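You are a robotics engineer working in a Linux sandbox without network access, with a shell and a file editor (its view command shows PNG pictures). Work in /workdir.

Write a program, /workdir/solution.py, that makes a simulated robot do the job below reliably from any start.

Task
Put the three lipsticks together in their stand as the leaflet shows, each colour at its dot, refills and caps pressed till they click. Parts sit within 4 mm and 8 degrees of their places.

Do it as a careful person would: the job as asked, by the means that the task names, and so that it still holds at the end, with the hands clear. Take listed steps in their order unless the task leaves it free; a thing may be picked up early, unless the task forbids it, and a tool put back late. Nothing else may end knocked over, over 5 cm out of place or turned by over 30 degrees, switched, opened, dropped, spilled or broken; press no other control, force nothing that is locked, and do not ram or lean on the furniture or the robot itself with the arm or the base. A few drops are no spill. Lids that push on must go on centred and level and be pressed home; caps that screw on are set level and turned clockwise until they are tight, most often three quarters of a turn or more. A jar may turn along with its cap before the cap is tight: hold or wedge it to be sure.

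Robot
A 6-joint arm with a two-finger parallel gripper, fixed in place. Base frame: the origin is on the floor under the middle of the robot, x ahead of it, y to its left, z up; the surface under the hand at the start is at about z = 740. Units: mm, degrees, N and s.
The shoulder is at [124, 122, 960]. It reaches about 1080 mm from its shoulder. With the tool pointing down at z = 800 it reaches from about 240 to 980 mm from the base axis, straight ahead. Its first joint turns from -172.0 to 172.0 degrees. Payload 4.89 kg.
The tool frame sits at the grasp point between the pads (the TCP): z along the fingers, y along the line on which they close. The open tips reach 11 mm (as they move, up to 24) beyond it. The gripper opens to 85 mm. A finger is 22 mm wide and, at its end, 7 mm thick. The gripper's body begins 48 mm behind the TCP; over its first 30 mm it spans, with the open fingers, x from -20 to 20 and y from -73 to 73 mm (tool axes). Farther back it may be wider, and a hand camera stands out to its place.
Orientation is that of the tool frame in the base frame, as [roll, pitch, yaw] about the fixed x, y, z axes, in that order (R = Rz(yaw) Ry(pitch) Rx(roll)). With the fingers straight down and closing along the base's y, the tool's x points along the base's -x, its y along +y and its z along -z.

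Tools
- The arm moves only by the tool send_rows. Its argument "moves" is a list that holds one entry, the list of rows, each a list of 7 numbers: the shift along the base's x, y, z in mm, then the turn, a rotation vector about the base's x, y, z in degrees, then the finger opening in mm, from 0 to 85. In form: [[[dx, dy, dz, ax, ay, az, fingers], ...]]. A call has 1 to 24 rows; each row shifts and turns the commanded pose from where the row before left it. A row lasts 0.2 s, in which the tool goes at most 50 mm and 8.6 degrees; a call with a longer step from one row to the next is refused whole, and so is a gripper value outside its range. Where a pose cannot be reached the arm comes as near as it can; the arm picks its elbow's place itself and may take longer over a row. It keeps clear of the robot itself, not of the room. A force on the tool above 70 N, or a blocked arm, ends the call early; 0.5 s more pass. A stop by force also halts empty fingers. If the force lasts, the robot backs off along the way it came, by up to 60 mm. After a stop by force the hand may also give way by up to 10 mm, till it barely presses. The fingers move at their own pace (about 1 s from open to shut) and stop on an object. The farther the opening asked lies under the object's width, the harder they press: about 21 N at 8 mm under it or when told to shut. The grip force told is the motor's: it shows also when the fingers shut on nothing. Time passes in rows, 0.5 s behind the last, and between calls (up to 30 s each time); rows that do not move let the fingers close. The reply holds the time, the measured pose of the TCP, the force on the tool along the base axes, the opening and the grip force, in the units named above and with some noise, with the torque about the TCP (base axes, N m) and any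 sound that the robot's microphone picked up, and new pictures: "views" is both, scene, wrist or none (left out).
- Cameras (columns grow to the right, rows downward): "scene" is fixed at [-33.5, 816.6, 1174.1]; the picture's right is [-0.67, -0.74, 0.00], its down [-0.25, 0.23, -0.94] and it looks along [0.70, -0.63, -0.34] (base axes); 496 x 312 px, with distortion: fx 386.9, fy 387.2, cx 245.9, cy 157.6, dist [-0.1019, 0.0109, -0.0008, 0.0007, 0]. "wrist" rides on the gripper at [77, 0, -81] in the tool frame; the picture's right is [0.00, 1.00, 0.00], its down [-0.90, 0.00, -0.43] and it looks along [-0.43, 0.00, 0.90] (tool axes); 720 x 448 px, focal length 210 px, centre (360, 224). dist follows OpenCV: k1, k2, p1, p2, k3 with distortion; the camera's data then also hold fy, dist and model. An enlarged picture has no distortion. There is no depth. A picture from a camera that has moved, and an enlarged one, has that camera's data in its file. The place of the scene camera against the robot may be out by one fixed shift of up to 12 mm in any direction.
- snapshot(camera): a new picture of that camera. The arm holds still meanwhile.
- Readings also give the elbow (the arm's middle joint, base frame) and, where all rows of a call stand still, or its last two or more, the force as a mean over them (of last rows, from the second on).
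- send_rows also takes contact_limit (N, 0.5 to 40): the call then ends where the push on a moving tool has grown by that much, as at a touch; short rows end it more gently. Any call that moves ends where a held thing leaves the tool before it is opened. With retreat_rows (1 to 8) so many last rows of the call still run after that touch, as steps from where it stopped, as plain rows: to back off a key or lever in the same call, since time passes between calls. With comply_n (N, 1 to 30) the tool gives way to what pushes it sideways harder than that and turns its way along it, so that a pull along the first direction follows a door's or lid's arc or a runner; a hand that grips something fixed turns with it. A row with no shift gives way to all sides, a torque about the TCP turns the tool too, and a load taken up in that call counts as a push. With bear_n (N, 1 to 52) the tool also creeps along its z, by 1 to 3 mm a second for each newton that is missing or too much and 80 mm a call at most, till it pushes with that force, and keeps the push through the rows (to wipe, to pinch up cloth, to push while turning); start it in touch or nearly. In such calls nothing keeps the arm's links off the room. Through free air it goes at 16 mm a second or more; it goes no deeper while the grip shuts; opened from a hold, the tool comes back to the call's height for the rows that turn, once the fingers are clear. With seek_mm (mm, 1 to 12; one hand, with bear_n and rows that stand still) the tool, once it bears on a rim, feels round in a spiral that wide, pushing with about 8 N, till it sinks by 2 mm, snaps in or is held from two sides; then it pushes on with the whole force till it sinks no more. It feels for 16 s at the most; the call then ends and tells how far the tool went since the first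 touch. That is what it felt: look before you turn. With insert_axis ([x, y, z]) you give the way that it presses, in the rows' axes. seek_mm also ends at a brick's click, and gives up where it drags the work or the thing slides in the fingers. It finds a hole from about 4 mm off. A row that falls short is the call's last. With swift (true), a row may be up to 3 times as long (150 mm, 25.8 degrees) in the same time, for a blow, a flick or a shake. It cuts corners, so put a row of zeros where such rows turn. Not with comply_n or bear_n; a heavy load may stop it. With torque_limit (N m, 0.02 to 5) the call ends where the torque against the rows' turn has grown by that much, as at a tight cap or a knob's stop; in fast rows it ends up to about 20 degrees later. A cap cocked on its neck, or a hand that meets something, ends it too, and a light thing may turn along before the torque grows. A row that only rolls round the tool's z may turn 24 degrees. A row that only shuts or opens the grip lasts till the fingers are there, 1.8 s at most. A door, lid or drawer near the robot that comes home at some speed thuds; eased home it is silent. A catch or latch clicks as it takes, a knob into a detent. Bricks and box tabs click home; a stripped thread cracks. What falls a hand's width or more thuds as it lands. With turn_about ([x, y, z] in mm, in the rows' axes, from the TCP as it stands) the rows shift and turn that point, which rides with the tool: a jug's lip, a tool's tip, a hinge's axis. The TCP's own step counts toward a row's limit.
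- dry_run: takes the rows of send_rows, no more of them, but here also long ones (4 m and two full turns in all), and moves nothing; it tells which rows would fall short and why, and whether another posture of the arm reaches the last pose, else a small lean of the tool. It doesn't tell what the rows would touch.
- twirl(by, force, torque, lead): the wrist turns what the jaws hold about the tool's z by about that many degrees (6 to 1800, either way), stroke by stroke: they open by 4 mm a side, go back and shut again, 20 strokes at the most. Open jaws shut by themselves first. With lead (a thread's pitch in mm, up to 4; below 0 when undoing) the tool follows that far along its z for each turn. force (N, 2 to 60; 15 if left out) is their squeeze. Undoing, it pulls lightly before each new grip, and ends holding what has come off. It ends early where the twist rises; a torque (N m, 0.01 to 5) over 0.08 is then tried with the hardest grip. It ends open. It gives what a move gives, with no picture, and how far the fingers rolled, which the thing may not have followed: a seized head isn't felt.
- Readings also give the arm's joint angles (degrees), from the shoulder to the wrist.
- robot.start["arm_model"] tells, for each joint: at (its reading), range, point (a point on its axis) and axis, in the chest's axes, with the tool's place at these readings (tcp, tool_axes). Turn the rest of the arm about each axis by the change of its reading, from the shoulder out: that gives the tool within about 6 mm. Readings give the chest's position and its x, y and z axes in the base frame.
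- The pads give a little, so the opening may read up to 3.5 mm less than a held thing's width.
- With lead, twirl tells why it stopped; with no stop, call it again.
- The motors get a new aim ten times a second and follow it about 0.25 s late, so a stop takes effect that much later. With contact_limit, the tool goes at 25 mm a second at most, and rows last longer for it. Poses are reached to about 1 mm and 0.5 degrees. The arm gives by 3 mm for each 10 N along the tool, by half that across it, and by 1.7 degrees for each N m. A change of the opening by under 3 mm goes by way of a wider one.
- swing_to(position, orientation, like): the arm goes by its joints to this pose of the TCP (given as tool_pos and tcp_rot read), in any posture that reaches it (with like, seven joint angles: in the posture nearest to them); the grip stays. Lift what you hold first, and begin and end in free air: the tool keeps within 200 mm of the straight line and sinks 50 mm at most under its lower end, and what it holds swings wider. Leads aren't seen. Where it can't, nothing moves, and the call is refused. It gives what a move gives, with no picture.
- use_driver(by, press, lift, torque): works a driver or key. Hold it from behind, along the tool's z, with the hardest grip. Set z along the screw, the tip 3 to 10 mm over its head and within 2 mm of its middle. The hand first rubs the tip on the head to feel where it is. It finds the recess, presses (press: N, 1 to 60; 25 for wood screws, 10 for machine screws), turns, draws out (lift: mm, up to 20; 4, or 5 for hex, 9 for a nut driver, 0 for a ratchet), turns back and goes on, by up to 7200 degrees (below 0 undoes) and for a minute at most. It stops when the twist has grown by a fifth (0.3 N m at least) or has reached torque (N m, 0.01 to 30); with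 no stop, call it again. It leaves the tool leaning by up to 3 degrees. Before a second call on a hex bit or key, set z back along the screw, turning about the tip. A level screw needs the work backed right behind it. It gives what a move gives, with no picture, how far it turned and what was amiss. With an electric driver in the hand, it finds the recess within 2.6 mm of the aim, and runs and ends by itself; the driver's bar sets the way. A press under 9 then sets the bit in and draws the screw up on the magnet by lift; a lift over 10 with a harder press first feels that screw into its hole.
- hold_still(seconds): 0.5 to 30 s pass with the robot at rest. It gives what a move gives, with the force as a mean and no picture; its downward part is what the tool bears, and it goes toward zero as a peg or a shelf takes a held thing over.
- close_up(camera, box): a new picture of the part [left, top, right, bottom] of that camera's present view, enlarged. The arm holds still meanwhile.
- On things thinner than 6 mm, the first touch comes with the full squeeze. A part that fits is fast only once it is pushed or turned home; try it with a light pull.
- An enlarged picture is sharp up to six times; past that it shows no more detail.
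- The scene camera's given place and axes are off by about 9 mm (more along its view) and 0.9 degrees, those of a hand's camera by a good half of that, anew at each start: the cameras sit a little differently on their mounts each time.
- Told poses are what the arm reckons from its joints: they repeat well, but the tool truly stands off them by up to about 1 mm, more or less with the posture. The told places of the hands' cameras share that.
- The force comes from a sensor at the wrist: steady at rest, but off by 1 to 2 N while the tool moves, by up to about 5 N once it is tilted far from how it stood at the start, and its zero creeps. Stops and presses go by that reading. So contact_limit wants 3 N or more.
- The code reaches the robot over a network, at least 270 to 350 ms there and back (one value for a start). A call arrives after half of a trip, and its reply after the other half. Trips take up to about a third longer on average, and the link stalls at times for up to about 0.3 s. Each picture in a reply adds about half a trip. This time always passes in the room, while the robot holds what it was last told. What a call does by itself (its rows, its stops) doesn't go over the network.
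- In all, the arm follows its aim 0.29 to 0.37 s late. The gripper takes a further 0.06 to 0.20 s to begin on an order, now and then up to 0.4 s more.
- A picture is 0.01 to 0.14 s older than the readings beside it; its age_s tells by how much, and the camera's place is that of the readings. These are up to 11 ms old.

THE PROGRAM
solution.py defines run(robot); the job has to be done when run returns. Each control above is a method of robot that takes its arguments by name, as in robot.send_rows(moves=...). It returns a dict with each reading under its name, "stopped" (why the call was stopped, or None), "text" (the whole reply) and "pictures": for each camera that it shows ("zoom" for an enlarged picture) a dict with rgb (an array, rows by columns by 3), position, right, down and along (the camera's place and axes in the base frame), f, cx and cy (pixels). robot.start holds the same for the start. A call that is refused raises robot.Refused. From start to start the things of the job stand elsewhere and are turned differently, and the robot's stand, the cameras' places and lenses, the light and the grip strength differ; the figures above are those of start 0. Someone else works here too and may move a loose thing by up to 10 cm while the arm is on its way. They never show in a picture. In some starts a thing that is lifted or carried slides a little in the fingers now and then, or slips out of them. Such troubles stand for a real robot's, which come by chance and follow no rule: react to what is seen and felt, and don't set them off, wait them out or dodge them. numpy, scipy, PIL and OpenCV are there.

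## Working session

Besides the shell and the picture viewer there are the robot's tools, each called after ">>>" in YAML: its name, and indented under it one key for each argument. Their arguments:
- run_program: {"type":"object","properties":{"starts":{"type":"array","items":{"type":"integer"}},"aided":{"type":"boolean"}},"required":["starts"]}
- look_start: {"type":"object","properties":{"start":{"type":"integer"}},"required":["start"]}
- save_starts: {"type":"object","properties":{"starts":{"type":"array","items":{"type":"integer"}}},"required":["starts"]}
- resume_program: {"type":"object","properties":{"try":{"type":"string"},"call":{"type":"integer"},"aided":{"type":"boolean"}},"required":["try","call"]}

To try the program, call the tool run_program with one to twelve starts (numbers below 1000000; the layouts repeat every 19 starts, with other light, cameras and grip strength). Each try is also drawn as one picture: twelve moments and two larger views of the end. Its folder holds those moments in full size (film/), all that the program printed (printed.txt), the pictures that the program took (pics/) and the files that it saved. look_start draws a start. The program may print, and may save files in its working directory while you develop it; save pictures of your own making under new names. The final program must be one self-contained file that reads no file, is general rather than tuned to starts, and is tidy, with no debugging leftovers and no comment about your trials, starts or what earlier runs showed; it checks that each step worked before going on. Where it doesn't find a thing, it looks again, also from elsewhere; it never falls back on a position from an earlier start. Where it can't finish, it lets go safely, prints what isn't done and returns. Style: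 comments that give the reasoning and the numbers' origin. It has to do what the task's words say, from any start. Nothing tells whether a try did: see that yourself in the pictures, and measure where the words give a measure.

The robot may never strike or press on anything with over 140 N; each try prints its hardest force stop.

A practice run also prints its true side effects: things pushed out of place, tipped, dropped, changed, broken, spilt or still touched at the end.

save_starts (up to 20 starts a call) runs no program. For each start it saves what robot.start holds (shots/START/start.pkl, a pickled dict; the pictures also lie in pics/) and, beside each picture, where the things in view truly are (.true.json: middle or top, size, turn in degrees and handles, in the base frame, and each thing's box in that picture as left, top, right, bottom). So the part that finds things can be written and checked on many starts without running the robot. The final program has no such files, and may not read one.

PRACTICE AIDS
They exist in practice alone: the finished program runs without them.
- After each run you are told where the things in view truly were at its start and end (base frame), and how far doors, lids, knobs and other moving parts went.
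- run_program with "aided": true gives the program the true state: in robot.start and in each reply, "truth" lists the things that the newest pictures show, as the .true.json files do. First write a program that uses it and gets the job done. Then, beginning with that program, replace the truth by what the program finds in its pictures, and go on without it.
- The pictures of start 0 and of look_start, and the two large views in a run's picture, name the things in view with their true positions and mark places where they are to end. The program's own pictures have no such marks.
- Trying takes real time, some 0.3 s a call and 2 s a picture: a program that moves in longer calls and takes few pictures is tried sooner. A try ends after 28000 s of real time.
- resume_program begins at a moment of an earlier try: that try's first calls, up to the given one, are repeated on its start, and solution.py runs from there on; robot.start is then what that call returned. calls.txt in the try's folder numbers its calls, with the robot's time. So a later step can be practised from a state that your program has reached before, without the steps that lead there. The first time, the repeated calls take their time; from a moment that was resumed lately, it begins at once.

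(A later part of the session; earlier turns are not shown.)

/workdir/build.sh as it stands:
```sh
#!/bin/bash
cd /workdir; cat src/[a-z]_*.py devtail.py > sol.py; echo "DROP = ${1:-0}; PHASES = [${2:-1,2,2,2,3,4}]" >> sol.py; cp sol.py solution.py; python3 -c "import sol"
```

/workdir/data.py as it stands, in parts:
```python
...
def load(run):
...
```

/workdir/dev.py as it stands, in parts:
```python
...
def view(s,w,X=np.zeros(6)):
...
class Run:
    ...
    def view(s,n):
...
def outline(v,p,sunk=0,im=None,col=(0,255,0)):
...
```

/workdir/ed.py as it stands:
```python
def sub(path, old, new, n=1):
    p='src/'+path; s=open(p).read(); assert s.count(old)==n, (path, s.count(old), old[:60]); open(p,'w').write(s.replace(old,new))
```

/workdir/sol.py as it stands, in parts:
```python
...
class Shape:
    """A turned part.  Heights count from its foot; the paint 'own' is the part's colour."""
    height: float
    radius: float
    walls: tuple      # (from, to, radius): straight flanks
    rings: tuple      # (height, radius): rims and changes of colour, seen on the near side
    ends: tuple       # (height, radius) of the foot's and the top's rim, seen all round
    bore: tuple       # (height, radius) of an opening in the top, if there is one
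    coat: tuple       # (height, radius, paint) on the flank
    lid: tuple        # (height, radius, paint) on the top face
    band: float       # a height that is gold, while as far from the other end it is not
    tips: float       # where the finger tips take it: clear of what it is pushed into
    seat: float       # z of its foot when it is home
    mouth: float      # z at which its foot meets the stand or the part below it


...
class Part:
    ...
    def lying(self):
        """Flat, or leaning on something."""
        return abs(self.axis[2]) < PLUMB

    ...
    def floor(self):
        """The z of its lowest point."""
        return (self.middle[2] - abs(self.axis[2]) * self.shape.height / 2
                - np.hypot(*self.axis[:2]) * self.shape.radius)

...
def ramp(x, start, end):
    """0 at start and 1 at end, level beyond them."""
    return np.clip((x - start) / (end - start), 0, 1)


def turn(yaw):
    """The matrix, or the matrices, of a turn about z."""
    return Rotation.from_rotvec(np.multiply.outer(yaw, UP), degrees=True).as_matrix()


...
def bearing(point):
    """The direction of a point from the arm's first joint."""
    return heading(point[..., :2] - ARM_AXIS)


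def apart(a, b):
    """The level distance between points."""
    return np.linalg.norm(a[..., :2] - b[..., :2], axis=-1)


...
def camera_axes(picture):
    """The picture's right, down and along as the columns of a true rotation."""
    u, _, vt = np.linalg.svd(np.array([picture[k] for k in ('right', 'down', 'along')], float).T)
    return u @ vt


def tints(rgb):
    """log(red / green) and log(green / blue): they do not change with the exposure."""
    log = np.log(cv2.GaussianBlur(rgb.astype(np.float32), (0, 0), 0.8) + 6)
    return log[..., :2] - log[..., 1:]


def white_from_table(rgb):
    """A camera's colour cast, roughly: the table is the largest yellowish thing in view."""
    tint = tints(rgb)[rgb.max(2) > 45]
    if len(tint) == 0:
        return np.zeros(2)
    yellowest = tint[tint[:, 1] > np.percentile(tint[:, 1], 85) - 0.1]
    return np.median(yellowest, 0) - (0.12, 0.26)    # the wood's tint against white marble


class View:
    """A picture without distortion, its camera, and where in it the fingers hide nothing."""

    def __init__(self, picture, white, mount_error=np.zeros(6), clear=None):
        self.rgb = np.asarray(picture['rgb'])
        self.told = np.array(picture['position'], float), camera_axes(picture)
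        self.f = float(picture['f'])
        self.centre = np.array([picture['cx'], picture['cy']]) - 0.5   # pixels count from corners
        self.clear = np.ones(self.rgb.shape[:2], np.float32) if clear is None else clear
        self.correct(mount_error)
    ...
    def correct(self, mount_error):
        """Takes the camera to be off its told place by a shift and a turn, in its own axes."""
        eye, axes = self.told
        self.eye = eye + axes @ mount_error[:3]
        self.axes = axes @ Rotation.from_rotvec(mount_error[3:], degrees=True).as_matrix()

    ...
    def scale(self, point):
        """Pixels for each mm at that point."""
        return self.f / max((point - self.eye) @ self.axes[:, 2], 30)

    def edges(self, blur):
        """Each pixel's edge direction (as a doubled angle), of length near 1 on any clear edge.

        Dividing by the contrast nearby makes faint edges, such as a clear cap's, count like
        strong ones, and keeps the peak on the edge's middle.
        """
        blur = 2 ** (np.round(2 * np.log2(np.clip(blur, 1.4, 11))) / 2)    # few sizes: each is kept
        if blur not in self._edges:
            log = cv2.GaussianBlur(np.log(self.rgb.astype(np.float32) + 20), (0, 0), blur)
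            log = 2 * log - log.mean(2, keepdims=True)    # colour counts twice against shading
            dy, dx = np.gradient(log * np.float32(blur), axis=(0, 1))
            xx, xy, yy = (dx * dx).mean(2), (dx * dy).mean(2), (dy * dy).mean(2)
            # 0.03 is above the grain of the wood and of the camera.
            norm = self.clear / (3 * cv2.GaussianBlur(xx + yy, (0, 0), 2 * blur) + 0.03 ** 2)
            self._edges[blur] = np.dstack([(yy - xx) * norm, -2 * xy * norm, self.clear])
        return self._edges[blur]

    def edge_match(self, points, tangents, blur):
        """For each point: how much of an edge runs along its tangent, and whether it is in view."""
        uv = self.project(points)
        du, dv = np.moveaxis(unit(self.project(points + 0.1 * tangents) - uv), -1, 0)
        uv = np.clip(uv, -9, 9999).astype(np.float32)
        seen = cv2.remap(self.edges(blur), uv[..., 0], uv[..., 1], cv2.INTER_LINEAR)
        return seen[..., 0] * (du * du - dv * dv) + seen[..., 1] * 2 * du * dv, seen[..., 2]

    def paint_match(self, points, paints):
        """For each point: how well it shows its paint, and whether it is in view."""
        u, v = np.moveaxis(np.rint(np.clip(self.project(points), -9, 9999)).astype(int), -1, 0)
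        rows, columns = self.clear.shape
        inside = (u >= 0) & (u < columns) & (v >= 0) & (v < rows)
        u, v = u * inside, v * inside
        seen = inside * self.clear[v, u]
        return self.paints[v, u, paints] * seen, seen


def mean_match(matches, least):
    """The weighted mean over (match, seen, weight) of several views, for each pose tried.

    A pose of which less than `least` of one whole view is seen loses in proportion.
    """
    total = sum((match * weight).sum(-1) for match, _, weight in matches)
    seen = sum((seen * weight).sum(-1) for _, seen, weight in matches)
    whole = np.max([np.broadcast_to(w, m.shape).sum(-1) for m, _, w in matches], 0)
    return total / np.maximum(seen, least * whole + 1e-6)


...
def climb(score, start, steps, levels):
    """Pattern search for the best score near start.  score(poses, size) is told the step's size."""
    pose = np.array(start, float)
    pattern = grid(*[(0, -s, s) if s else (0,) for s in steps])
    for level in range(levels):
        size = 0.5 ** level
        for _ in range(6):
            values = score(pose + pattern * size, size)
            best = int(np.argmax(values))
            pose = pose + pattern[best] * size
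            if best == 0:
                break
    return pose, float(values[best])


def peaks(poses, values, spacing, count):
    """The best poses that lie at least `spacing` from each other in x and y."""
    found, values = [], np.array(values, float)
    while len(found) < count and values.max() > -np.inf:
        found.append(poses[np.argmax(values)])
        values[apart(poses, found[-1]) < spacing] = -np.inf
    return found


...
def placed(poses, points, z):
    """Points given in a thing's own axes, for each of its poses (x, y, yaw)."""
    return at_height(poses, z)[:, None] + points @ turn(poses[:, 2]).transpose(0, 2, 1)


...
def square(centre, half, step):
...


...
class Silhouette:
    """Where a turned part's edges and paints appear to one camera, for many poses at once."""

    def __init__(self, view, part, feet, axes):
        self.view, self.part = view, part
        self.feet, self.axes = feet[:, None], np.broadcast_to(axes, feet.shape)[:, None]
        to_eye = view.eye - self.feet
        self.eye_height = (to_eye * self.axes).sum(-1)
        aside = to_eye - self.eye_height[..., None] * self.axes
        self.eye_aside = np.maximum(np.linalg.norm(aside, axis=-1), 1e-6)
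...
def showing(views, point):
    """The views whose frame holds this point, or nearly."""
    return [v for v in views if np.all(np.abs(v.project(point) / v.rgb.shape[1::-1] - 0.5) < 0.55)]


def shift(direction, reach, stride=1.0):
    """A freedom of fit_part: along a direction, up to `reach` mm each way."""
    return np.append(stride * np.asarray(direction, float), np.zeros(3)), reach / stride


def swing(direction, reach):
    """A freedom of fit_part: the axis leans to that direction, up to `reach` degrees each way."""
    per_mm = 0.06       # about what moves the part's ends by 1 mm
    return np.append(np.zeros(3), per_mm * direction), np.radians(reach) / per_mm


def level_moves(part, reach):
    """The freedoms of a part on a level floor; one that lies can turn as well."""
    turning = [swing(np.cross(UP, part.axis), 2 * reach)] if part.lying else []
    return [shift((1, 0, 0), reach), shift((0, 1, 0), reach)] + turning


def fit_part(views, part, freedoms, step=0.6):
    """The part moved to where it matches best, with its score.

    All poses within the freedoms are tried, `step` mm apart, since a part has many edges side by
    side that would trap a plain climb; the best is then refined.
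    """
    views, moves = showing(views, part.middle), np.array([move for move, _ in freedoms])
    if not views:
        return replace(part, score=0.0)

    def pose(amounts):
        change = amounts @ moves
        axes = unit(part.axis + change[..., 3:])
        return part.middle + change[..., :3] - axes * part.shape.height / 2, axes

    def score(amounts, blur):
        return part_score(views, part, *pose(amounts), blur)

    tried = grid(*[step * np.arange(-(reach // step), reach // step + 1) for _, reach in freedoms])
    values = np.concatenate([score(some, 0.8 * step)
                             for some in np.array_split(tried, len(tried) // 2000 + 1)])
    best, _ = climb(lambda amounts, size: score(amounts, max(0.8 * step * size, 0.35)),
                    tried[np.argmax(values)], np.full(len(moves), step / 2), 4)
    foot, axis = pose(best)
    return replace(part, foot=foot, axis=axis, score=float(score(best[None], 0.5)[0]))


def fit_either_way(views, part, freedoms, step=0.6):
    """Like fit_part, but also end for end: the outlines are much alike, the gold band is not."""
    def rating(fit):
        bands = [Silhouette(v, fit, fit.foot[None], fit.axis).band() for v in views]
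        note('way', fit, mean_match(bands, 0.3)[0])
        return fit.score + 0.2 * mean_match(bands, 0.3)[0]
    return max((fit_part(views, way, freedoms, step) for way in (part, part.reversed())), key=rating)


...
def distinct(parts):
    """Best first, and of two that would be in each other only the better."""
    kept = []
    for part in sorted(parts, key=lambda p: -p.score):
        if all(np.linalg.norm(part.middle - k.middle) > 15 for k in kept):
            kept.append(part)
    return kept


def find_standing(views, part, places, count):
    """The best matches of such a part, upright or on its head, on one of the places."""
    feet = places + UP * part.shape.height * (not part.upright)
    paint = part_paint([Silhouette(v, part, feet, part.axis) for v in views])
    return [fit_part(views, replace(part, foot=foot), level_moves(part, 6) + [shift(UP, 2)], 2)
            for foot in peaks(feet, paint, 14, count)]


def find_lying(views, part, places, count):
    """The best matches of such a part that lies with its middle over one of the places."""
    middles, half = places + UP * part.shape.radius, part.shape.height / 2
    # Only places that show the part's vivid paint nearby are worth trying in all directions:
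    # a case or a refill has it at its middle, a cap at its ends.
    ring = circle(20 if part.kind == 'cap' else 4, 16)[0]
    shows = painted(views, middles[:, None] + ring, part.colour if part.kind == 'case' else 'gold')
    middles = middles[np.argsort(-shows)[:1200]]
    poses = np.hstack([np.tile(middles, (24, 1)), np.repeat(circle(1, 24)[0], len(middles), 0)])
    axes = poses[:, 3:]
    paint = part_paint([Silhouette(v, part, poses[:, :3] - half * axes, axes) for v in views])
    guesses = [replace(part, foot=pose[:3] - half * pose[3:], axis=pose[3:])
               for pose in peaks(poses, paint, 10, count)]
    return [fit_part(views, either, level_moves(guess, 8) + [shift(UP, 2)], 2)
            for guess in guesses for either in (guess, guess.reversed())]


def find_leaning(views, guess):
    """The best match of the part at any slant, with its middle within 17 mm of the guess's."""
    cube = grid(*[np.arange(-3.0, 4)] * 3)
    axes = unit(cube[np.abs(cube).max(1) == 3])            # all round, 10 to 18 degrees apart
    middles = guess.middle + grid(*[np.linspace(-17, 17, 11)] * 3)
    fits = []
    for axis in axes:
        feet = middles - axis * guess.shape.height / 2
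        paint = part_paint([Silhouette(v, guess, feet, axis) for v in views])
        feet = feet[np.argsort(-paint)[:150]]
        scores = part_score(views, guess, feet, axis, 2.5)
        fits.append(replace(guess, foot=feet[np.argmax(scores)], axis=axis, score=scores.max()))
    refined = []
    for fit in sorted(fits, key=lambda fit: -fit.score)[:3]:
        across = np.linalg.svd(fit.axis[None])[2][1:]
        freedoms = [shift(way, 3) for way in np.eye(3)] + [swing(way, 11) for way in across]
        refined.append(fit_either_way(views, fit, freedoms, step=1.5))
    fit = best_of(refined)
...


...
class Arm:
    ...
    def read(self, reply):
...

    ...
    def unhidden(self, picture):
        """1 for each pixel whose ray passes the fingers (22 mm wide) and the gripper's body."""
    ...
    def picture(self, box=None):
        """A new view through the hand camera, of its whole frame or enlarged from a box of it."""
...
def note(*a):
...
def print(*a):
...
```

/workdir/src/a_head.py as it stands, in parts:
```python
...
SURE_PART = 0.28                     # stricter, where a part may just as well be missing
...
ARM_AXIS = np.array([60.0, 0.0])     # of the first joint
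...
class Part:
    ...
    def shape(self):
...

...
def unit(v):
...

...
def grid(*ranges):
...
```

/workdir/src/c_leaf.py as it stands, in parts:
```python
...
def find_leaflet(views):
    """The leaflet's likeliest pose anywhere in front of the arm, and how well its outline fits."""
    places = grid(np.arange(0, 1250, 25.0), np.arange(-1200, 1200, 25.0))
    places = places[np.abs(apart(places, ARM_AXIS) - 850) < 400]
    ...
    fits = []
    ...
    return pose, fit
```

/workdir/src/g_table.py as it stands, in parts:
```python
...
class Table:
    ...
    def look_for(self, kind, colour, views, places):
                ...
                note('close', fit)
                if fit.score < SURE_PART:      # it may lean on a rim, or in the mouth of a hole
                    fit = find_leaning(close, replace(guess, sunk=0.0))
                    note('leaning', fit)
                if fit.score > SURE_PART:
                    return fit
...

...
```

View /workdir/v/a.png

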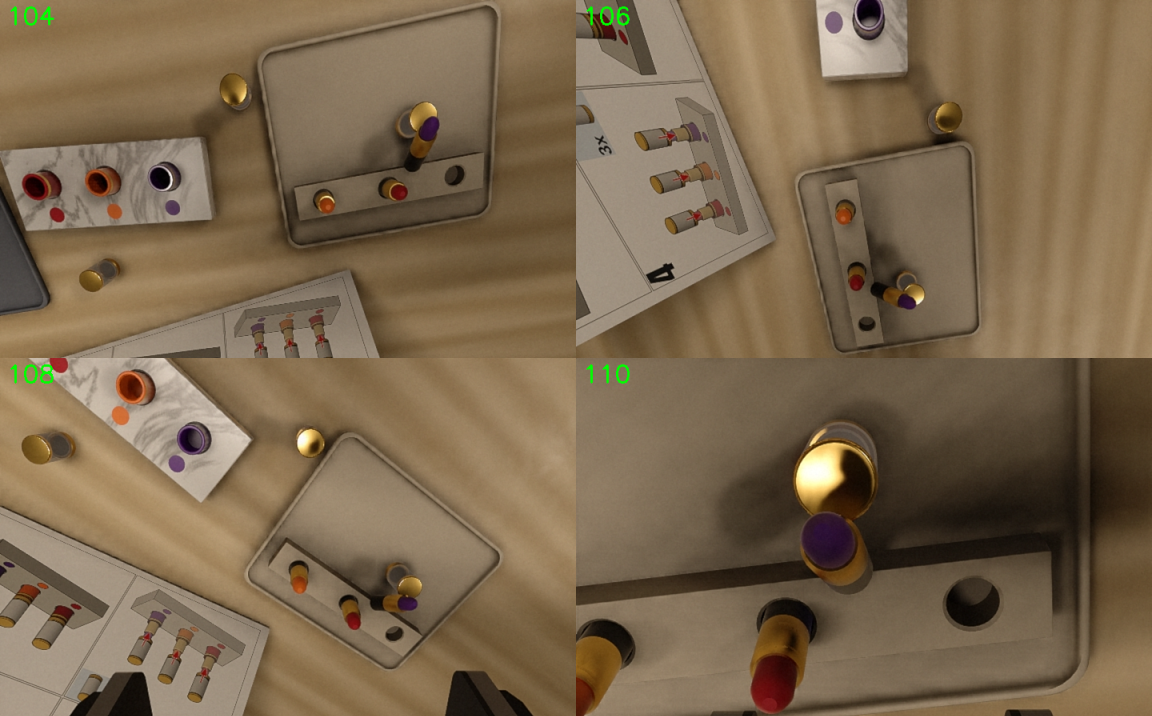

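```bash
cd /workdir; python3 - <<'E'
from ed import sub
sub('g_table.py','''                if fit.score < SURE_PART:      # it may lean on a rim, or in the mouth of a hole
                    fit = find_leaning(close, replace(guess, sunk=0.0))
                    note('leaning', fit)
''','''                for _ in range(2):      # it may lean on a rim or in a hole, well above the floor
                    if fit.score <= SURE_PART:
                        fit = find_leaning(close, replace(fit, sunk=0.0))
                        note('leaning', fit)
''')
sub('c_leaf.py',"places = grid(np.arange(0, 1250, 25.0), np.arange(-1200, 1200, 25.0))","places = square(ARM_AXIS, 1250, 25)")
E
./build.sh; python3 -c "
from dev import *
r=Run('runs/023_start47')
L=open(r.path+'/log.txt').read().split('\n'); i=max(k for k,l in enumerate(L) if l.startswith('DROP'))
ns=[int(l.split()[0][1:]) for l in L[i:] if l.startswith('  #') and 'clos' in l]
f=Part('refill','purple',np.array([619.89,497.16,743.3]),unit(np.array([-.53,.06,.85])))
f=find_leaning([r.view(n) for n in ns[3:5]],f); print(f,f.middle)
A=[]
for s in range(79):
    st=pickle.load(open(f'shots/{s}/start.pkl','rb')); m=st['arm_model']; w=st['pictures']['wrist']
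    if s==0: print(list(st), m if not isinstance(m,dict) else {k:(v if k!='joints' else v[0]) for k,v in m.items()})
    A.append(list(st['chest position'])+[w['f'],w['cx'],w['cy'],*w['rgb'].shape[:2],st['opening'],st['tool_pos'][2]])
print(np.min(A,0),np.max(A,0))
"; python3 -m pyflakes --version; python3 -m pycodestyle --version
```

```text
Part(kind='refill', colour='purple', foot=array([618.59, 492.34, 761.9 ]), axis=array([-0.49,  0.01,  0.87]), sunk=0.0, score=0.5153810029210564) [602.46 492.52 790.69]
['stopped', 'text', 'clock', 'tool_pos', 'tcp_rot', 'wrist_force', 'torque', 'opening', 'grip_force', 'joint angles', 'elbow', 'chest position', 'chest axes', 'pictures', 'arm_model'] {'at': [-27.64, -6.37, 0.0, 113.62, 107.28, 90.05, -27.77], 'range': [[-170.0, 170.0], [-95.0, 112.0], [0.0, 0.0], [2.0, 164.0], [-66.0, 273.0], [-170.0, 170.0], [-175.0, 175.0]], 'point': [[60.0, 0.0, 0.0], [124.0, 122.3, 0.0], [124.0, 122.3, 0.0], [21.5, 28.1, 422.4], [353.1, -145.6, 306.1], [412.0, -33.1, 306.1], [500.6, -79.6, 206.2]], 'axis': [[0.0, 0.0, 1.0], [0.4639, 0.8859, 0.0], [0.0, 0.0, 0.0], [0.4639, 0.8859, 0.0], [-0.4639, -0.8859, 0.0], [-0.8859, 0.4639, -0.0006], [0.0001, -0.001, -1.0]], 'slides': [False, False, False, False, False, False, False], 'tcp': [500.6, -79.7, 64.2], 'tool_axes': [[-1.0, -0.0024, -0.0001], [-0.0024, 1.0, -0.001], [0.0001, -0.001, -1.0]]}
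[ -0.3  -0.3 959.7 209.5 360.  224.  448.  720.   85.  983.9] [   0.2    0.3  960.3  209.5  360.   224.   448.   720.    85.3 1092.6]
python3.13: No module named pyflakes
python3.13: No module named pycodestyle
```

```bash
cd /workdir; cp -r src src_v4; cat > src/a_head.py <<'E'
"""Puts three lipsticks together in their stand: the cases, then the refills, then the caps.

Every thing is found by matching a model of its outline and its colours to pictures of the hand
camera.  Each part is looked at again just before it is gripped and just before it goes in, and
each step is checked by feel, by its click and by sight.  Units are mm, degrees and N.
"""
import contextlib
import itertools
from dataclasses import dataclass, field, replace

import cv2
import numpy as np
from scipy.optimize import least_squares
from scipy.spatial.transform import Rotation

# ---------------------------------------------------------------------------------------------
# The things.  Their sizes were measured on enlarged pictures; where they are is never assumed.
# ---------------------------------------------------------------------------------------------
TABLE = 740.0                        # from the robot's data
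FLOORS = (TABLE, TABLE + 4)          # a part stands on the table or on a tray's floor
RACK_DEPTH = 18.0                    # the rack hides that much of a refill
STAND_TOP = TABLE + 24
STAND_HALF = (90.0, 35.0)            # half its length and half its width
DOT_RADIUS, HOLE_RADIUS = 7.0, 11.8
DOT_PITCH = 55.0                     # from one dot, or hole, to the next
DOT_Y, HOLE_Y = -22.0, 4.4           # the two rows, across the stand from its middle
LEAFLET_HALF, LEAFLET_SLOPE = 213.0, 310.0     # half its width, and its length up the face
LEAFLET_DEPTH = 195.0                          # from its foot line to the back of its prop
LEAFLET_RISE = np.array([0.52, 0.0, 0.854])    # up its face: it leans back by 31 degrees
COLOURS = ('purple', 'orange', 'red')          # as the leaflet lists them
PAINTS = COLOURS + ('gold', 'grey', 'wood', 'black', 'clear')

# Bounds on the match scores, each between what the thing itself and what its likenesses score.
GOOD_LEAFLET = 0.4                   # 0.5 and more when in full view; a table's edge up to 0.3
GOOD_DOT = 0.4                       # about half of a dot's score
GOOD_PART = 0.2                      # 0.25 and more from afar; anything else up to 0.14
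SURE_PART = 0.28                     # 0.38 and more from close by; an empty seat up to 0.18

# The arm and the hand, from the robot's data.
ARM_AXIS = np.array([60.0, 0.0])     # of the first joint
SHOULDER_Z = 960.0
TIP = 23.0                           # the finger tips beyond the TCP, at 20 to 40 mm of opening
FINGER = 11.0                        # half a finger's width
WIDE, READY, SHUT = 85.0, 40.0, 0.0  # openings: to look, round a part (9 mm a side), to grip
TRAVEL_Z = 900.0                     # a held part passes 14 mm over a capped lipstick
SURVEY_Z = 1050.0                    # the finger tips pass 20 mm over the leaflet
TURNING_LEANS = (35.0, -55.0)        # a quarter turn apart; past 35 the camera meets the table

UP = np.array([0.0, 0.0, 1.0])
PLUMB = np.cos(np.radians(12))       # a part that leans less than this counts as standing


@dataclass(frozen=True)
class Shape:
    """A turned part.  Heights count from its foot; the paint 'own' is the part's colour."""
    height: float
    radius: float
    walls: tuple      # (from, to, radius): straight flanks
    rings: tuple      # (height, radius): rims and changes of colour, seen on the near side
    ends: tuple       # (height, radius) of the foot's and the top's rim, seen all round
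    bore: tuple       # (height, radius) of an opening in the top, if there is one
    coat: tuple       # (height, radius, paint) on the flank
    lid: tuple        # (height, radius, paint) on the top face
    band: float       # a height that is gold, while as far from the other end it is not
    tips: float       # where the finger tips take it: clear of what it is pushed into
    seat: float       # z of its foot when it is home
    mouth: float      # z at which its foot meets the stand or the part below it


SHAPES = {
    'case': Shape(
        height=36, radius=11, walls=((2, 34, 11),), rings=((1.1, 11), (30.75, 11), (34.45, 11)),
        ends=((1.1, 11), (34.9, 11)), bore=((35.1, 8.2),),
        coat=((4, 11, 'own'), (13, 11, 'own'), (20, 11, 'own'), (27, 11, 'own')),
        lid=((36, 9.5, 'own'),), band=32.6, tips=23, seat=TABLE + 8, mouth=STAND_TOP),
    'refill': Shape(
        height=66, radius=7.85, walls=((1, 47, 7.85), (50, 60, 5.9)),
        rings=((0.4, 7.85), (25.8, 7.85), (48, 6)), ends=((0.4, 7.85), (64.4, 3)), bore=(),
        coat=((22, 8, 'black'), (32, 8, 'gold'), (42, 8, 'gold'), (54, 6, 'own'), (60, 5.5, 'own')),
        lid=((64, 2.5, 'own'),), band=44, tips=33, seat=TABLE + 16, mouth=TABLE + 44),
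    'cap': Shape(
        height=45, radius=11, walls=((1, 43, 11),), rings=((0.3, 11), (5.8, 11), (41.55, 11)),
        ends=((0.3, 11), (43.8, 11)), bore=(),
        coat=((3, 11, 'gold'), (16, 11, 'own'), (24, 11, 'own'), (32, 11, 'own')),
        lid=((45, 6.5, 'gold'),), band=4.7, tips=24, seat=TABLE + 44.5, mouth=TABLE + 82),
}
STEPS = list(itertools.product(SHAPES, COLOURS))     # as on the leaflet: cases, refills, caps


@dataclass(eq=False)
class Part:
    kind: str
    colour: str                      # 'clear' for a cap; '' to match it by its edges alone
    foot: np.ndarray                 # the middle of the end that belongs at the bottom
    axis: np.ndarray = field(default_factory=UP.copy)
    sunk: float = 0.0                # how much of it, from the foot, is hidden in what it stands in
    score: float = 0.0

    @property
    def shape(self):
        return SHAPES[self.kind]

    @property
    def middle(self):
        return self.foot + self.axis * self.shape.height / 2

    @property
    def upright(self):
        return self.axis[2] > PLUMB

    @property
    def lying(self):
        """Flat, or leaning on something."""
        return abs(self.axis[2]) < PLUMB

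    @property
    def floor(self):
        """The z of its lowest point."""
        return (self.middle[2] - abs(self.axis[2]) * self.shape.height / 2
                - np.hypot(*self.axis[:2]) * self.shape.radius)

    def moved(self, by, rot=np.eye(3)):
        return replace(self, foot=by + rot @ self.foot, axis=rot @ self.axis)

    def reversed(self):
        return replace(self, foot=self.foot + self.axis * self.shape.height, axis=-self.axis)


# ---------------------------------------------------------------------------------------------
# Geometry
# ---------------------------------------------------------------------------------------------
def unit(v):
    return v / np.maximum(np.linalg.norm(v, axis=-1, keepdims=True), 1e-9)


def ramp(x, start, end):
    """0 at start and 1 at end, level beyond them."""
    return np.clip((x - start) / (end - start), 0, 1)


def rotation(vector):
    return Rotation.from_rotvec(vector, degrees=True).as_matrix()


def turn(yaw):
    """The matrix, or the matrices, of a turn about z."""
    return rotation(np.multiply.outer(yaw, UP))


def at_height(xy, z):
    xy = np.asarray(xy, float)[..., :2]
    return np.concatenate([xy, np.broadcast_to(z, xy.shape[:-1])[..., None]], -1)


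def grid(*ranges):
    return np.stack(np.meshgrid(*ranges, indexing='ij'), -1).reshape(-1, len(ranges))


def square(centre, half, step):
    return centre[:2] + grid(*[np.arange(-half, half + step / 2, step)] * 2)


def circle(radius, count):
    """Points of a level circle about the origin."""
    return radius * turn(np.linspace(0, 360, count, endpoint=False))[:, :, 0]


def placed(poses, points, z):
    """Points given in a thing's own axes, for each of its poses (x, y, yaw)."""
    return at_height(poses, z)[:, None] + points @ turn(poses[:, 2]).transpose(0, 2, 1)


def wrap(angle):
    return (angle + 180) % 360 - 180


def heading(v):
    return np.degrees(np.arctan2(v[..., 1], v[..., 0]))


def bearing(point):
    """The direction of a point from the arm's first joint."""
    return heading(point[..., :2] - ARM_AXIS)


def apart(a, b):
    """The level distance between points."""
    return np.linalg.norm(a[..., :2] - b[..., :2], axis=-1)
E
cat > src/b_view.py <<'E'


# ---------------------------------------------------------------------------------------------
# Pictures, and how well a model matches them
# ---------------------------------------------------------------------------------------------
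def camera_axes(picture):
    """The picture's right, down and along as the columns of a true rotation."""
    u, _, vt = np.linalg.svd(np.array([picture[k] for k in ('right', 'down', 'along')], float).T)
    return u @ vt


def tints(rgb):
    """log(red / green) and log(green / blue): they do not change with the exposure.

    The blur and the offset of 6 keep the grain of dark pixels from looking like colour.
    """
    log = np.log(cv2.GaussianBlur(rgb.astype(np.float32), (0, 0), 0.8) + 6)
    return log[..., :2] - log[..., 1:]


def white_from_table(rgb):
    """A camera's colour cast, roughly: the table is the largest yellowish thing in view."""
    tint = tints(rgb)[rgb.max(2) > 45]               # without the black fingers
    if len(tint) == 0:
        return np.zeros(2)
    yellowest = tint[tint[:, 1] > np.percentile(tint[:, 1], 85) - 0.1]
    return np.median(yellowest, 0) - (0.12, 0.26)    # the wood's tint against the white stand


class View:
    """A picture without distortion, its camera, and where in it the fingers hide nothing."""

    def __init__(self, picture, white, mount_error, unhidden):
        self.rgb = np.asarray(picture['rgb'])
        self.told = np.array(picture['position'], float), camera_axes(picture)
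        self.f = float(picture['f'])
        self.centre = np.array([picture['cx'], picture['cy']]) - 0.5   # pixels count from corners
        self.unhidden = unhidden
        self.correct(mount_error)
        self.rate_paints(white)
        self._edges = {}

    def correct(self, mount_error):
        """Takes the camera to be off its told place by a shift and a turn, in its own axes."""
        eye, axes = self.told
        self.eye = eye + axes @ mount_error[:3]
        self.axes = axes @ rotation(mount_error[3:])

    def rate_paints(self, white):
        """Rates each pixel from 0 to 1 for each paint; the bounds lie between measured tints."""
        a, b = np.moveaxis(tints(self.rgb) - np.float32(white), 2, 0)
        hue, chroma = np.degrees(np.arctan2(b, a)), np.hypot(a, b)

        def hues(low, high):
            return ramp(hue, low - 5, low + 5) * ramp(hue, high + 5, high - 5)

        # Wood has the hue of gold but a chroma near 0.25; nothing else here is red or purple.
        tinted, vivid = ramp(chroma, 0.2, 0.35), ramp(chroma, 0.38, 0.55)
        yellow = ramp(0.42 * a + 0.9 * b, 0.09, 0.18)        # along the wood's tint
        light = self.rgb.max(2) / max(np.percentile(self.rgb.max(2), 80), 1)
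        maps = {'purple': tinted * hues(-95, -17), 'red': tinted * hues(-17, 28),
                'orange': vivid * hues(28, 61), 'gold': vivid * hues(61, 100),
                'grey': (1 - yellow) * ramp(chroma, 0.4, 0.28),
                'wood': yellow * ramp(chroma, 0.65, 0.5) * hues(45, 90),
                'black': ramp(light, 0.45, 0.25) * (1 - vivid)}
        maps['clear'] = maps['grey'] + maps['wood'] / 2      # a cap greys the wood behind it
        self.paints = np.stack([maps[paint] for paint in PAINTS], -1).astype(np.float32)

    def project(self, points):
        q = (points - self.eye) @ self.axes
        return q[..., :2] / np.maximum(q[..., 2:], 1e-3) * self.f + self.centre

    def scale(self, point):
        """Pixels for each mm at that point."""
        return self.f / max((point - self.eye) @ self.axes[:, 2], 30)

    def edges(self, blur):
        """Each pixel's edge direction (as a doubled angle), of length near 1 on any clear edge.

        Dividing by the contrast nearby makes faint edges, such as a clear cap's, count like
        strong ones, and keeps the peak on the edge's middle.
        """
        blur = 2 ** (np.round(2 * np.log2(np.clip(blur, 1.4, 11))) / 2)    # few sizes: each is kept
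        if blur not in self._edges:
            log = cv2.GaussianBlur(np.log(self.rgb.astype(np.float32) + 20), (0, 0), blur)
            log = 2 * log - log.mean(2, keepdims=True)    # colour counts twice against shading
            dy, dx = np.gradient(log * np.float32(blur), axis=(0, 1))
            xx, xy, yy = (dx * dx).mean(2), (dx * dy).mean(2), (dy * dy).mean(2)
            # 0.03 is above the grain of the wood and of the camera.
            norm = self.unhidden / (3 * cv2.GaussianBlur(xx + yy, (0, 0), 2 * blur) + 0.03 ** 2)
            self._edges[blur] = np.dstack([(yy - xx) * norm, -2 * xy * norm, self.unhidden])
        return self._edges[blur]

    def edge_match(self, points, tangents, blur):
        """For each point: how much of an edge runs along its tangent, and whether it is in view."""
        uv = self.project(points)
        du, dv = np.moveaxis(unit(self.project(points + 0.1 * tangents) - uv), -1, 0)
        uv = np.clip(uv, -9, 9999).astype(np.float32)
        seen = cv2.remap(self.edges(blur), uv[..., 0], uv[..., 1], cv2.INTER_LINEAR)
        return seen[..., 0] * (du * du - dv * dv) + seen[..., 1] * 2 * du * dv, seen[..., 2]

    def paint_match(self, points, paints):
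        """For each point: how well it shows its paint, and whether it is in view."""
        u, v = np.moveaxis(np.rint(np.clip(self.project(points), -9, 9999)).astype(int), -1, 0)
        rows, columns = self.unhidden.shape
        inside = (u >= 0) & (u < columns) & (v >= 0) & (v < rows)
        u, v = u * inside, v * inside
        seen = inside * self.unhidden[v, u]
        return self.paints[v, u, paints] * seen, seen


def mean_match(matches, least):
    """The weighted mean over (match, seen, weight) of several views, for each pose tried.

    A pose of which less than `least` of one whole view is seen loses in proportion.
    """
    total = sum((match * weight).sum(-1) for match, _, weight in matches)
    seen = sum((seen * weight).sum(-1) for _, seen, weight in matches)
    whole = np.max([np.broadcast_to(w, m.shape).sum(-1) for m, _, w in matches], 0)
    return total / np.maximum(seen, least * whole + 1e-6)


def painted(views, points, paint, least=0.5):
    """The share of the points that show this paint, for each pose tried."""
    return mean_match([(*v.paint_match(points, PAINTS.index(paint)), 1.0) for v in views], least)


def edged(views, points, tangents, blur, least=0.5):
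    """How well edges run through the points, within about `blur` mm, for each pose tried."""
    middle = points[0].mean(0)
    return mean_match([(*v.edge_match(points, tangents, blur * v.scale(middle)), 1.0)
                       for v in views], least)


def outlined(views, poses, lines, z, blur, least=0.5):
    """Like edged, for lines given as (points, tangents) in a thing's own axes."""
    points = np.vstack([points for points, _ in lines])
    tangents = np.vstack([np.broadcast_to(tangents, points.shape) for points, tangents in lines])
    return edged(views, placed(poses, points, z), placed(poses * UP, tangents, 0.0), blur, least)


def climb(score, start, steps, levels):
    """Pattern search for the best score near start.  score(poses, size) is told the step's size."""
    pose = np.array(start, float)
    pattern = grid(*[(0, -step, step) for step in steps])
    for level in range(levels):
        size = 0.5 ** level
        for _ in range(6):
            values = score(pose + pattern * size, size)
            best = int(np.argmax(values))
            pose = pose + pattern[best] * size
            if best == 0:
                break
    return pose, float(values[best])


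def peaks(poses, values, spacing, count):
    """The best poses that lie at least `spacing` from each other in x and y."""
    found, values = [], np.array(values, float)
    while len(found) < count and values.max(initial=-np.inf) > -np.inf:
        found.append(poses[np.argmax(values)])
        values[apart(poses, found[-1]) < spacing] = -np.inf
    return found
E
cat > src/c_leaf.py <<'E'


# ---------------------------------------------------------------------------------------------
# The leaflet: the largest thing, so it shows where the work is, and the tallest, so the arm must
# keep clear of it.  Its pose is the middle of its foot line and the yaw from front to back.
# ---------------------------------------------------------------------------------------------
def on_leaflet(across, up):
    across, up = np.broadcast_arrays(across, up)
    return np.multiply.outer(across, (0, 1, 0)) + np.multiply.outer(up, LEAFLET_RISE)


def leaflet_paint(views, poses):
    """Paper 20 mm inside the outline and wood 20 mm outside it, at the foot and the sides alike.

    The table's own edge against a wall or the floor has no wood at its sides.
    """
    along, up = np.linspace(-185, 185, 6), np.linspace(25, 125, 3)
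    foot = on_leaflet(along, 20), on_leaflet(along, 0) - (20, 0, 0)
    sides = [on_leaflet(*grid((-half, half), up).T) for half in LEAFLET_HALF + np.array([-20, 20])]
    shares = []
    for paper, wood in (foot, sides):
        paper, wood, matches = placed(poses, paper, TABLE), placed(poses, wood, TABLE), []
        for view in views:
            is_paper, seen = view.paint_match(paper, PAINTS.index('grey'))
            is_wood, seen_too = view.paint_match(wood, PAINTS.index('wood'))
            matches.append((is_paper * is_wood, seen * seen_too, 1.0))
        shares.append(mean_match(matches, 1.0))
    return np.sqrt(shares[0] * shares[1])


def leaflet_edges(views, poses, blur):
    along, up = np.linspace(-200, 200, 24), np.linspace(10, LEAFLET_SLOPE - 10, 18)
    lines = [(on_leaflet(along, end), (0, 1, 0)) for end in (0, LEAFLET_SLOPE)]
    lines += [(on_leaflet(sign * LEAFLET_HALF, up), LEAFLET_RISE) for sign in (-1, 1)]
    return outlined(views, poses, lines, TABLE, blur, 0.8)


def leaflet_print(views, pose):
    """How full of edges the face is, from 0 to 1: the drawings tell it from a plain wall."""
    face = on_leaflet(*grid(np.linspace(-180, 180, 40), np.linspace(30, 280, 28)).T)
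    points = placed(pose[None], face, TABLE)
    matches = []
    for view in views:
        blur = 4 * view.scale(points[0].mean(0))
        level, seen = view.edge_match(points, turn(pose[2])[:, 1], blur)
        matches.append((np.abs(level), seen, 1.0))
    return float(ramp(mean_match(matches, 0.5)[0], 0.03, 0.12))     # a wall's and the print's


def find_leaflet(views):
    """The leaflet's likeliest pose and how well it fits.

    It may stand anywhere round the arm with room for the work before it (450 mm off, up to the
    arm's reach), and faces the arm to within 60 degrees.
    """
    places = square(ARM_AXIS, 1250, 25)
    places = places[np.abs(apart(places, ARM_AXIS) - 850) < 400]
    poses = [np.column_stack([places, bearing(places) + skew]) for skew in range(-60, 61, 6)]
    values = np.concatenate([leaflet_paint(views, some) for some in poses])
    fits = []
    for pose in peaks(np.vstack(poses), values, 40, 10):
        pose, fit = climb(lambda near, size: leaflet_edges(views, near, 12 * size)
                          + 0.2 * leaflet_paint(views, near), pose, (12, 12, 3), 4)
        fits.append((pose, fit * leaflet_print(views, pose)))
    return max(fits, key=lambda found: found[1])
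E
cat > src/d_stand.py <<'E'


# ---------------------------------------------------------------------------------------------
# The stand.  Its pose is its middle and the yaw of its length; the dots lie on its -y side.
# ---------------------------------------------------------------------------------------------
@dataclass
class Stand:
    pose: np.ndarray
    order: tuple          # the dots' colours along its x

    def place(self, colour, y):
        x = DOT_PITCH * (self.order.index(colour) - 1)
        return at_height(self.pose, STAND_TOP) + turn(self.pose[2]) @ (x, y, 0)

    def dot(self, colour):
        return self.place(colour, DOT_Y)

    def hole(self, colour):
        return self.place(colour, HOLE_Y)


def dot_paint(views, colour, places):
    """The colour inside the dot and marble round it; a case or a lipstick has none round it."""
    centres = at_height(places, STAND_TOP)[:, None]
    return (painted(views, centres + circle(DOT_RADIUS - 3, 5), colour)
            * painted(views, centres + circle(DOT_RADIUS + 3.5, 8), 'grey'))


def dot_score(views, colour, places, blur):
    rim = circle(DOT_RADIUS, 48)
    edges = edged(views, at_height(places, STAND_TOP)[:, None] + rim, unit(np.cross(UP, rim)), blur)
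    return edges * (0.3 + 0.7 * np.sqrt(dot_paint(views, colour, places)))    # glare pales a dot


def find_dots(views, colour, places, count=1):
    """The centres of up to `count` dots of this colour near the given places, the best first."""
    found = []
    for place in peaks(places, dot_paint(views, colour, places), 10, count + 1):
        place, _ = climb(lambda near, size: dot_score(views, colour, near, max(2 * size, 0.5)),
                         place[:2], (1.6, 1.6), 7)
        score = dot_score(views, colour, place[None], 1.0)[0]
        if score > GOOD_DOT and all(apart(place, other) > 5 for other, _ in found):
            found.append((at_height(place, STAND_TOP), score))
    return [dot for dot, _ in sorted(found, key=lambda pair: -pair[1])[:count]]


def stand_outline(views, pose):
    """How well the edges of the top face and the rims of the holes fit."""
    (x, y), along, rim = STAND_HALF, np.linspace(-0.9, 0.9, 12)[:, None], circle(HOLE_RADIUS, 16)
    lines = [((0, sign * y, 0) + along * (x, 0, 0), (1, 0, 0)) for sign in (-1, 1)]
    lines += [((sign * x, 0, 0) + along * (0, y, 0), (0, 1, 0)) for sign in (-1, 1)]
    lines += [(rim + (k * DOT_PITCH, HOLE_Y, 0), unit(np.cross(UP, rim))) for k in (-1, 0, 1)]
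    return outlined(views, pose[None], lines, STAND_TOP, 2)[0]


def find_stand(views, places):
    """The stand, from three dots in a row in any order; None if they are not seen.

    The outline tells on which side of the dots the holes are.
    """
    dots = {colour: find_dots(views, colour, places, 3) for colour in COLOURS}
    best, best_fit = None, 0.1
    for order in itertools.permutations(COLOURS):
        for a, b, c in itertools.product(*(dots[colour] for colour in order)):
            # 6 mm allow for the scale that a camera misplaced by 8 mm sees.
            if abs(apart(a, c) - 2 * DOT_PITCH) > 6 or apart(a + c, 2 * b) > 6:
                continue
            yaw = heading(c - a)
            pose = np.append(((a + b + c) / 3 - turn(yaw) @ (0, DOT_Y, 0))[:2], yaw)
            fit = stand_outline(views, pose)
            if fit > best_fit:
                best, best_fit = Stand(pose, order), fit
    return best


def dots_near(view, stand, reach):
    """The dots that this view shows within `reach` of where the stand has them, by colour."""
    return {colour: dot for colour in COLOURS
            for dot in find_dots([view], colour, square(stand.dot(colour), reach, 2))
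            if apart(dot, stand.dot(colour)) < 1.5 * reach}


def fit_stand(stand, dots):
    """The stand moved onto the dots seen.  With a single dot it keeps its yaw."""
    def misses(pose):
        moved = Stand(pose, stand.order)
        return np.concatenate([(moved.dot(colour) - dot)[:2] for colour, dot in dots.items()]
                              + [0.1 * (pose[2:] - stand.pose[2])])
    return Stand(least_squares(misses, stand.pose, loss='soft_l1', f_scale=0.3).x, stand.order)


def fit_mount(views, stand):
    """The hand camera's true place on its mount, from the dots seen from several sides.

    Returns the camera's error (shift, turn), the stand, and the typical miss in mm.
    """
    seen = [(view, colour, view.project(dot))
            for view in views for colour, dot in dots_near(view, stand, 16).items()]

    def misses(x):
        moved = Stand(x[6:], stand.order)
        for view in views:
            view.correct(x[:6])
        on_dots = [(view.project(moved.dot(colour)) - pixel) / view.scale(moved.dot(colour))
                   for view, colour, pixel in seen]
        # A dot is good to 0.15 mm; the mount is told to about 4 mm and half a degree.
        return np.concatenate([np.ravel(on_dots) / 0.15, x[:3] / 4, x[3:6] / 0.5])

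    if len(seen) < 9:           # two readings for each of the nine unknowns
        return None, stand, np.inf
    fit = least_squares(misses, np.append(np.zeros(6), stand.pose), loss='soft_l1')
    fit = least_squares(misses, fit.x, loss='cauchy', f_scale=2)     # now without the outliers
    return fit.x[:6], Stand(fit.x[6:], stand.order), 0.15 * np.percentile(np.abs(fit.fun[:-6]), 75)
E
cat > src/e_parts.py <<'E'


# ---------------------------------------------------------------------------------------------
# The parts: cases, refills and caps
# ---------------------------------------------------------------------------------------------
class Silhouette:
    """Where a turned part's edges and paints appear to one camera, for many poses at once."""

    def __init__(self, view, part, feet, axes):
        self.view, self.part = view, part
        self.feet, self.axes = feet[:, None], np.broadcast_to(axes, feet.shape)[:, None]
        to_eye = view.eye - self.feet
        eye_height = (to_eye * self.axes).sum(-1)
        aside = to_eye - eye_height[..., None] * self.axes
        self.eye_aside = np.maximum(np.linalg.norm(aside, axis=-1), 1e-6)
        self.front = unit(aside)
        self.side = np.cross(self.axes, self.front)
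        # Seen from within 6 degrees of the axis the flank shows nothing, from 17 on all.
        self.flank = ramp((self.eye_aside - part.shape.radius) / np.linalg.norm(to_eye, axis=-1),
                          0.1, 0.3)
        self.top = 1.0 * (eye_height > part.shape.height)

    def points(self, height, radius, angle):
        """Points at an angle (radians) round the axis from the camera's side, and the tangents."""
        cos, sin = np.cos(angle)[..., None], np.sin(angle)[..., None]
        along = self.feet + np.reshape(height, (-1, 1)) * self.axes
        return (along + radius * (cos * self.front + sin * self.side),
                cos * self.side - sin * self.front)

    def grazing(self, radius):
        """The angle at which the camera's rays graze the flank."""
        return np.arccos(np.minimum(radius / self.eye_aside, 1))

    def edges(self, blur):
        """(match, seen, weight) along the outline.  Arcs end short of where they meet the walls."""
        shape, near, far = self.part.shape, np.linspace(-0.8, 0.8, 10), np.linspace(-1, 1, 18)
        lines = []
        for (low, high, radius), sign in itertools.product(shape.walls, (-1, 1)):
            heights = np.arange(max(low, self.part.sunk + 1), high, 2.5)
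            points, _ = self.points(heights, radius, sign * self.grazing(radius))
            lines.append((points, np.broadcast_to(self.axes, points.shape), self.flank))
        for height, radius in shape.rings:
            if height >= self.part.sunk:
                arc = self.points(height, radius, near * self.grazing(radius))
                lines.append((*arc, self.flank))
        for (height, radius), facing in zip(shape.ends, (1 - self.top, self.top)):
            beyond = np.pi + far * 0.85 * (np.pi - self.grazing(radius))
            lines.append((*self.points(height, radius, beyond), facing * self.flank))
        all_round = far * np.pi * 17 / 18
        lines.append((*self.points(shape.walls[0][1], shape.radius, all_round), 1 - self.flank))
        for height, radius in shape.bore:
            lines.append((*self.points(height, radius, all_round), self.top))
        points, tangents, weights = self.join(lines)
        blur *= self.view.scale(self.feet[0, 0] + self.axes[0, 0] * shape.height / 2)
        return (*self.view.edge_match(points, tangents, blur), weights)

    def paints(self):
        """(match, seen, weight, paint) of spots on the near flank and on the top."""
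        shape, spots = self.part.shape, []
        for rows, angles, weight in ((shape.coat, np.array([-0.7, 0, 0.7]), self.flank),
                                     (shape.lid, np.arange(8) * np.pi / 4, self.top)):
            for height, radius, paint in rows:
                if height > self.part.sunk:
                    points, _ = self.points(height, radius, angles)
                    index = PAINTS.index(self.part.colour if paint == 'own' else paint)
                    spots.append((points, np.full(points.shape[:2], index), weight))
        points, paints, weights = self.join(spots)
        return (*self.view.paint_match(points, paints), weights, paints)

    def band(self):
        """(match, seen, weight) of the gold band."""
        shape = self.part.shape
        points, _ = self.points(shape.band, shape.radius, np.linspace(-0.7, 0.7, 7))
        return (*self.view.paint_match(points, PAINTS.index('gold')), self.flank)

    @staticmethod
    def join(pieces):
        return (np.concatenate([p for p, _, _ in pieces], 1),
                np.concatenate([q for _, q, _ in pieces], 1),
                np.concatenate([np.broadcast_to(w, p.shape[:2]) for p, _, w in pieces], 1))


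def part_paint(shown):
    """Each of the part's paints must show; one that is out of sight counts as a match of 0.4."""
    match, seen, weight, paint = (np.hstack(c) for c in zip(*(s.paints() for s in shown)))
    shares = [((match * weight * (paint == p)).sum(1) + 0.2)
              / ((seen * weight * (paint == p)).sum(1) + 0.5) for p in np.unique(paint[0])]
    return (np.prod(shares, 0) ** (1 / len(shares)) * ramp(np.min(shares, 0), 0, 0.3)
            * ramp((seen * weight).sum(1), 0, 5))        # under five spots in view tell little


def part_score(views, part, feet, axes, blur):
    """About 0.5 for a true match.  The edges place the part; the paints tell what it is."""
    shown = [Silhouette(view, part, feet, axes) for view in views]
    edges = mean_match([s.edges(blur) for s in shown], 0.6)
    return edges * (0.1 + 0.9 * np.sqrt(part_paint(shown))) if part.colour else edges


def showing(views, point):
    """The views whose frame holds this point, or nearly."""
    return [v for v in views if np.all(np.abs(v.project(point) / v.rgb.shape[1::-1] - 0.5) < 0.55)]


def shift(direction, reach, stride=1.0):
    """A freedom of fit_part: along a direction, up to `reach` mm each way."""
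    return np.append(stride * np.asarray(direction, float), np.zeros(3)), reach / stride


def swing(direction, reach):
    """A freedom of fit_part: the axis leans to that direction, up to `reach` degrees each way."""
    per_mm = 0.06       # about what moves the part's ends by 1 mm
    return np.append(np.zeros(3), per_mm * direction), np.radians(reach) / per_mm


def level_moves(part, reach):
    """The freedoms of a part on a level floor; one that lies can turn as well."""
    turning = [swing(np.cross(UP, part.axis), 2 * reach)] if part.lying else []
    return [shift((1, 0, 0), reach), shift((0, 1, 0), reach)] + turning


def fit_part(views, part, freedoms, step=0.6):
    """The part moved to where it matches best, with its score.

    All poses within the freedoms are tried, `step` mm apart, since a part has many edges side by
    side that would trap a plain climb; the best is then refined.
    """
    views, moves = showing(views, part.middle), np.array([move for move, _ in freedoms])
    if not views:
        return replace(part, score=0.0)

    def pose(amounts):
        change = amounts @ moves
        axes = unit(part.axis + change[..., 3:])
        return part.middle + change[..., :3] - axes * part.shape.height / 2, axes

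    def score(amounts, blur):
        return part_score(views, part, *pose(amounts), blur)

    tried = grid(*[step * np.arange(-(reach // step), reach // step + 1) for _, reach in freedoms])
    values = np.concatenate([score(some, 0.8 * step)
                             for some in np.array_split(tried, len(tried) // 2000 + 1)])
    best, _ = climb(lambda amounts, size: score(amounts, max(0.8 * step * size, 0.35)),
                    tried[np.argmax(values)], np.full(len(moves), step / 2), 4)
    foot, axis = pose(best)
    return replace(part, foot=foot, axis=axis, score=float(score(best[None], 0.5)[0]))


def fit_either_way(views, part, freedoms, step=0.6):
    """Like fit_part, but also end for end: the outlines are much alike, the gold band is not."""
    def rating(fit):
        bands = [Silhouette(view, fit, fit.foot[None], fit.axis).band() for view in views]
        return fit.score + 0.2 * mean_match(bands, 0.3)[0]
    return max((fit_part(views, way, freedoms, step) for way in (part, part.reversed())),
               key=rating)


def best_first(parts):
    return sorted(parts, key=lambda part: -part.score)


def distinct(parts):
    """Best first, and of two that would be in each other only the better."""
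    kept = []
    for part in best_first(parts):
        if all(np.linalg.norm(part.middle - other.middle) > 15 for other in kept):
            kept.append(part)
    return kept


def find_standing(views, part, places, count):
    """The best matches of such a part, upright or on its head, on one of the places."""
    feet = places + UP * part.shape.height * (not part.upright)
    paint = part_paint([Silhouette(view, part, feet, part.axis) for view in views])
    return [fit_part(views, replace(part, foot=foot), level_moves(part, 6) + [shift(UP, 2)], 2)
            for foot in peaks(feet, paint, 14, count)]


def find_lying(views, part, places, count):
    """The best matches of such a part that lies with its middle over one of the places."""
    middles, half = places + UP * part.shape.radius, part.shape.height / 2
    # Only places that show the part's vivid paint nearby are worth trying in all directions:
    # a case or a refill has it at its middle, a cap at its ends.
    ring = circle(20 if part.kind == 'cap' else 4, 16)
    shows = painted(views, middles[:, None] + ring, part.colour if part.kind == 'case' else 'gold')
    middles = middles[np.argsort(-shows)[:1200]]
    poses = np.hstack([np.tile(middles, (24, 1)), np.repeat(circle(1, 24), len(middles), 0)])
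    axes = poses[:, 3:]
    paint = part_paint([Silhouette(view, part, poses[:, :3] - half * axes, axes) for view in views])
    guesses = [replace(part, foot=pose[:3] - half * pose[3:], axis=pose[3:])
               for pose in peaks(poses, paint, 10, count)]
    return [fit_part(views, either, level_moves(guess, 8) + [shift(UP, 2)], 2)
            for guess in guesses for either in (guess, guess.reversed())]


def find_leaning(views, guess):
    """The best match of the part at any slant, with its middle within 17 mm of the guess's."""
    cube = grid(*[np.arange(-3.0, 4)] * 3)
    middles = guess.middle + grid(*[np.linspace(-17, 17, 11)] * 3)
    rough, fine = [], []
    for axis in unit(cube[np.abs(cube).max(1) == 3]):        # all round, 10 to 18 degrees apart
        feet = middles - axis * guess.shape.height / 2
        paint = part_paint([Silhouette(view, guess, feet, axis) for view in views])
        feet = feet[np.argsort(-paint)[:150]]
        scores = part_score(views, guess, feet, axis, 2.5)
        rough.append(replace(guess, foot=feet[np.argmax(scores)], axis=axis, score=scores.max()))
    for fit in best_first(rough)[:3]:
        across = np.linalg.svd(fit.axis[None])[2][1:]
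        freedoms = [shift(way, 3) for way in np.eye(3)] + [swing(way, 11) for way in across]
        fine.append(fit_either_way(views, fit, freedoms, step=1.5))
    fit = best_first(fine)[0]
    return fit if fit.lying else replace(fit, axis=np.round(fit.axis))
E
sed -n '/def find_leaflet(self)/,/def view_from/p' src/g_table.py | head -5
```

```text
    def find_leaflet(self):
        """Looks round from above the start, then from further places that have table under them.

        The hand turns to both sides, since the picture's wide side reaches 750 mm and more.
        """
```

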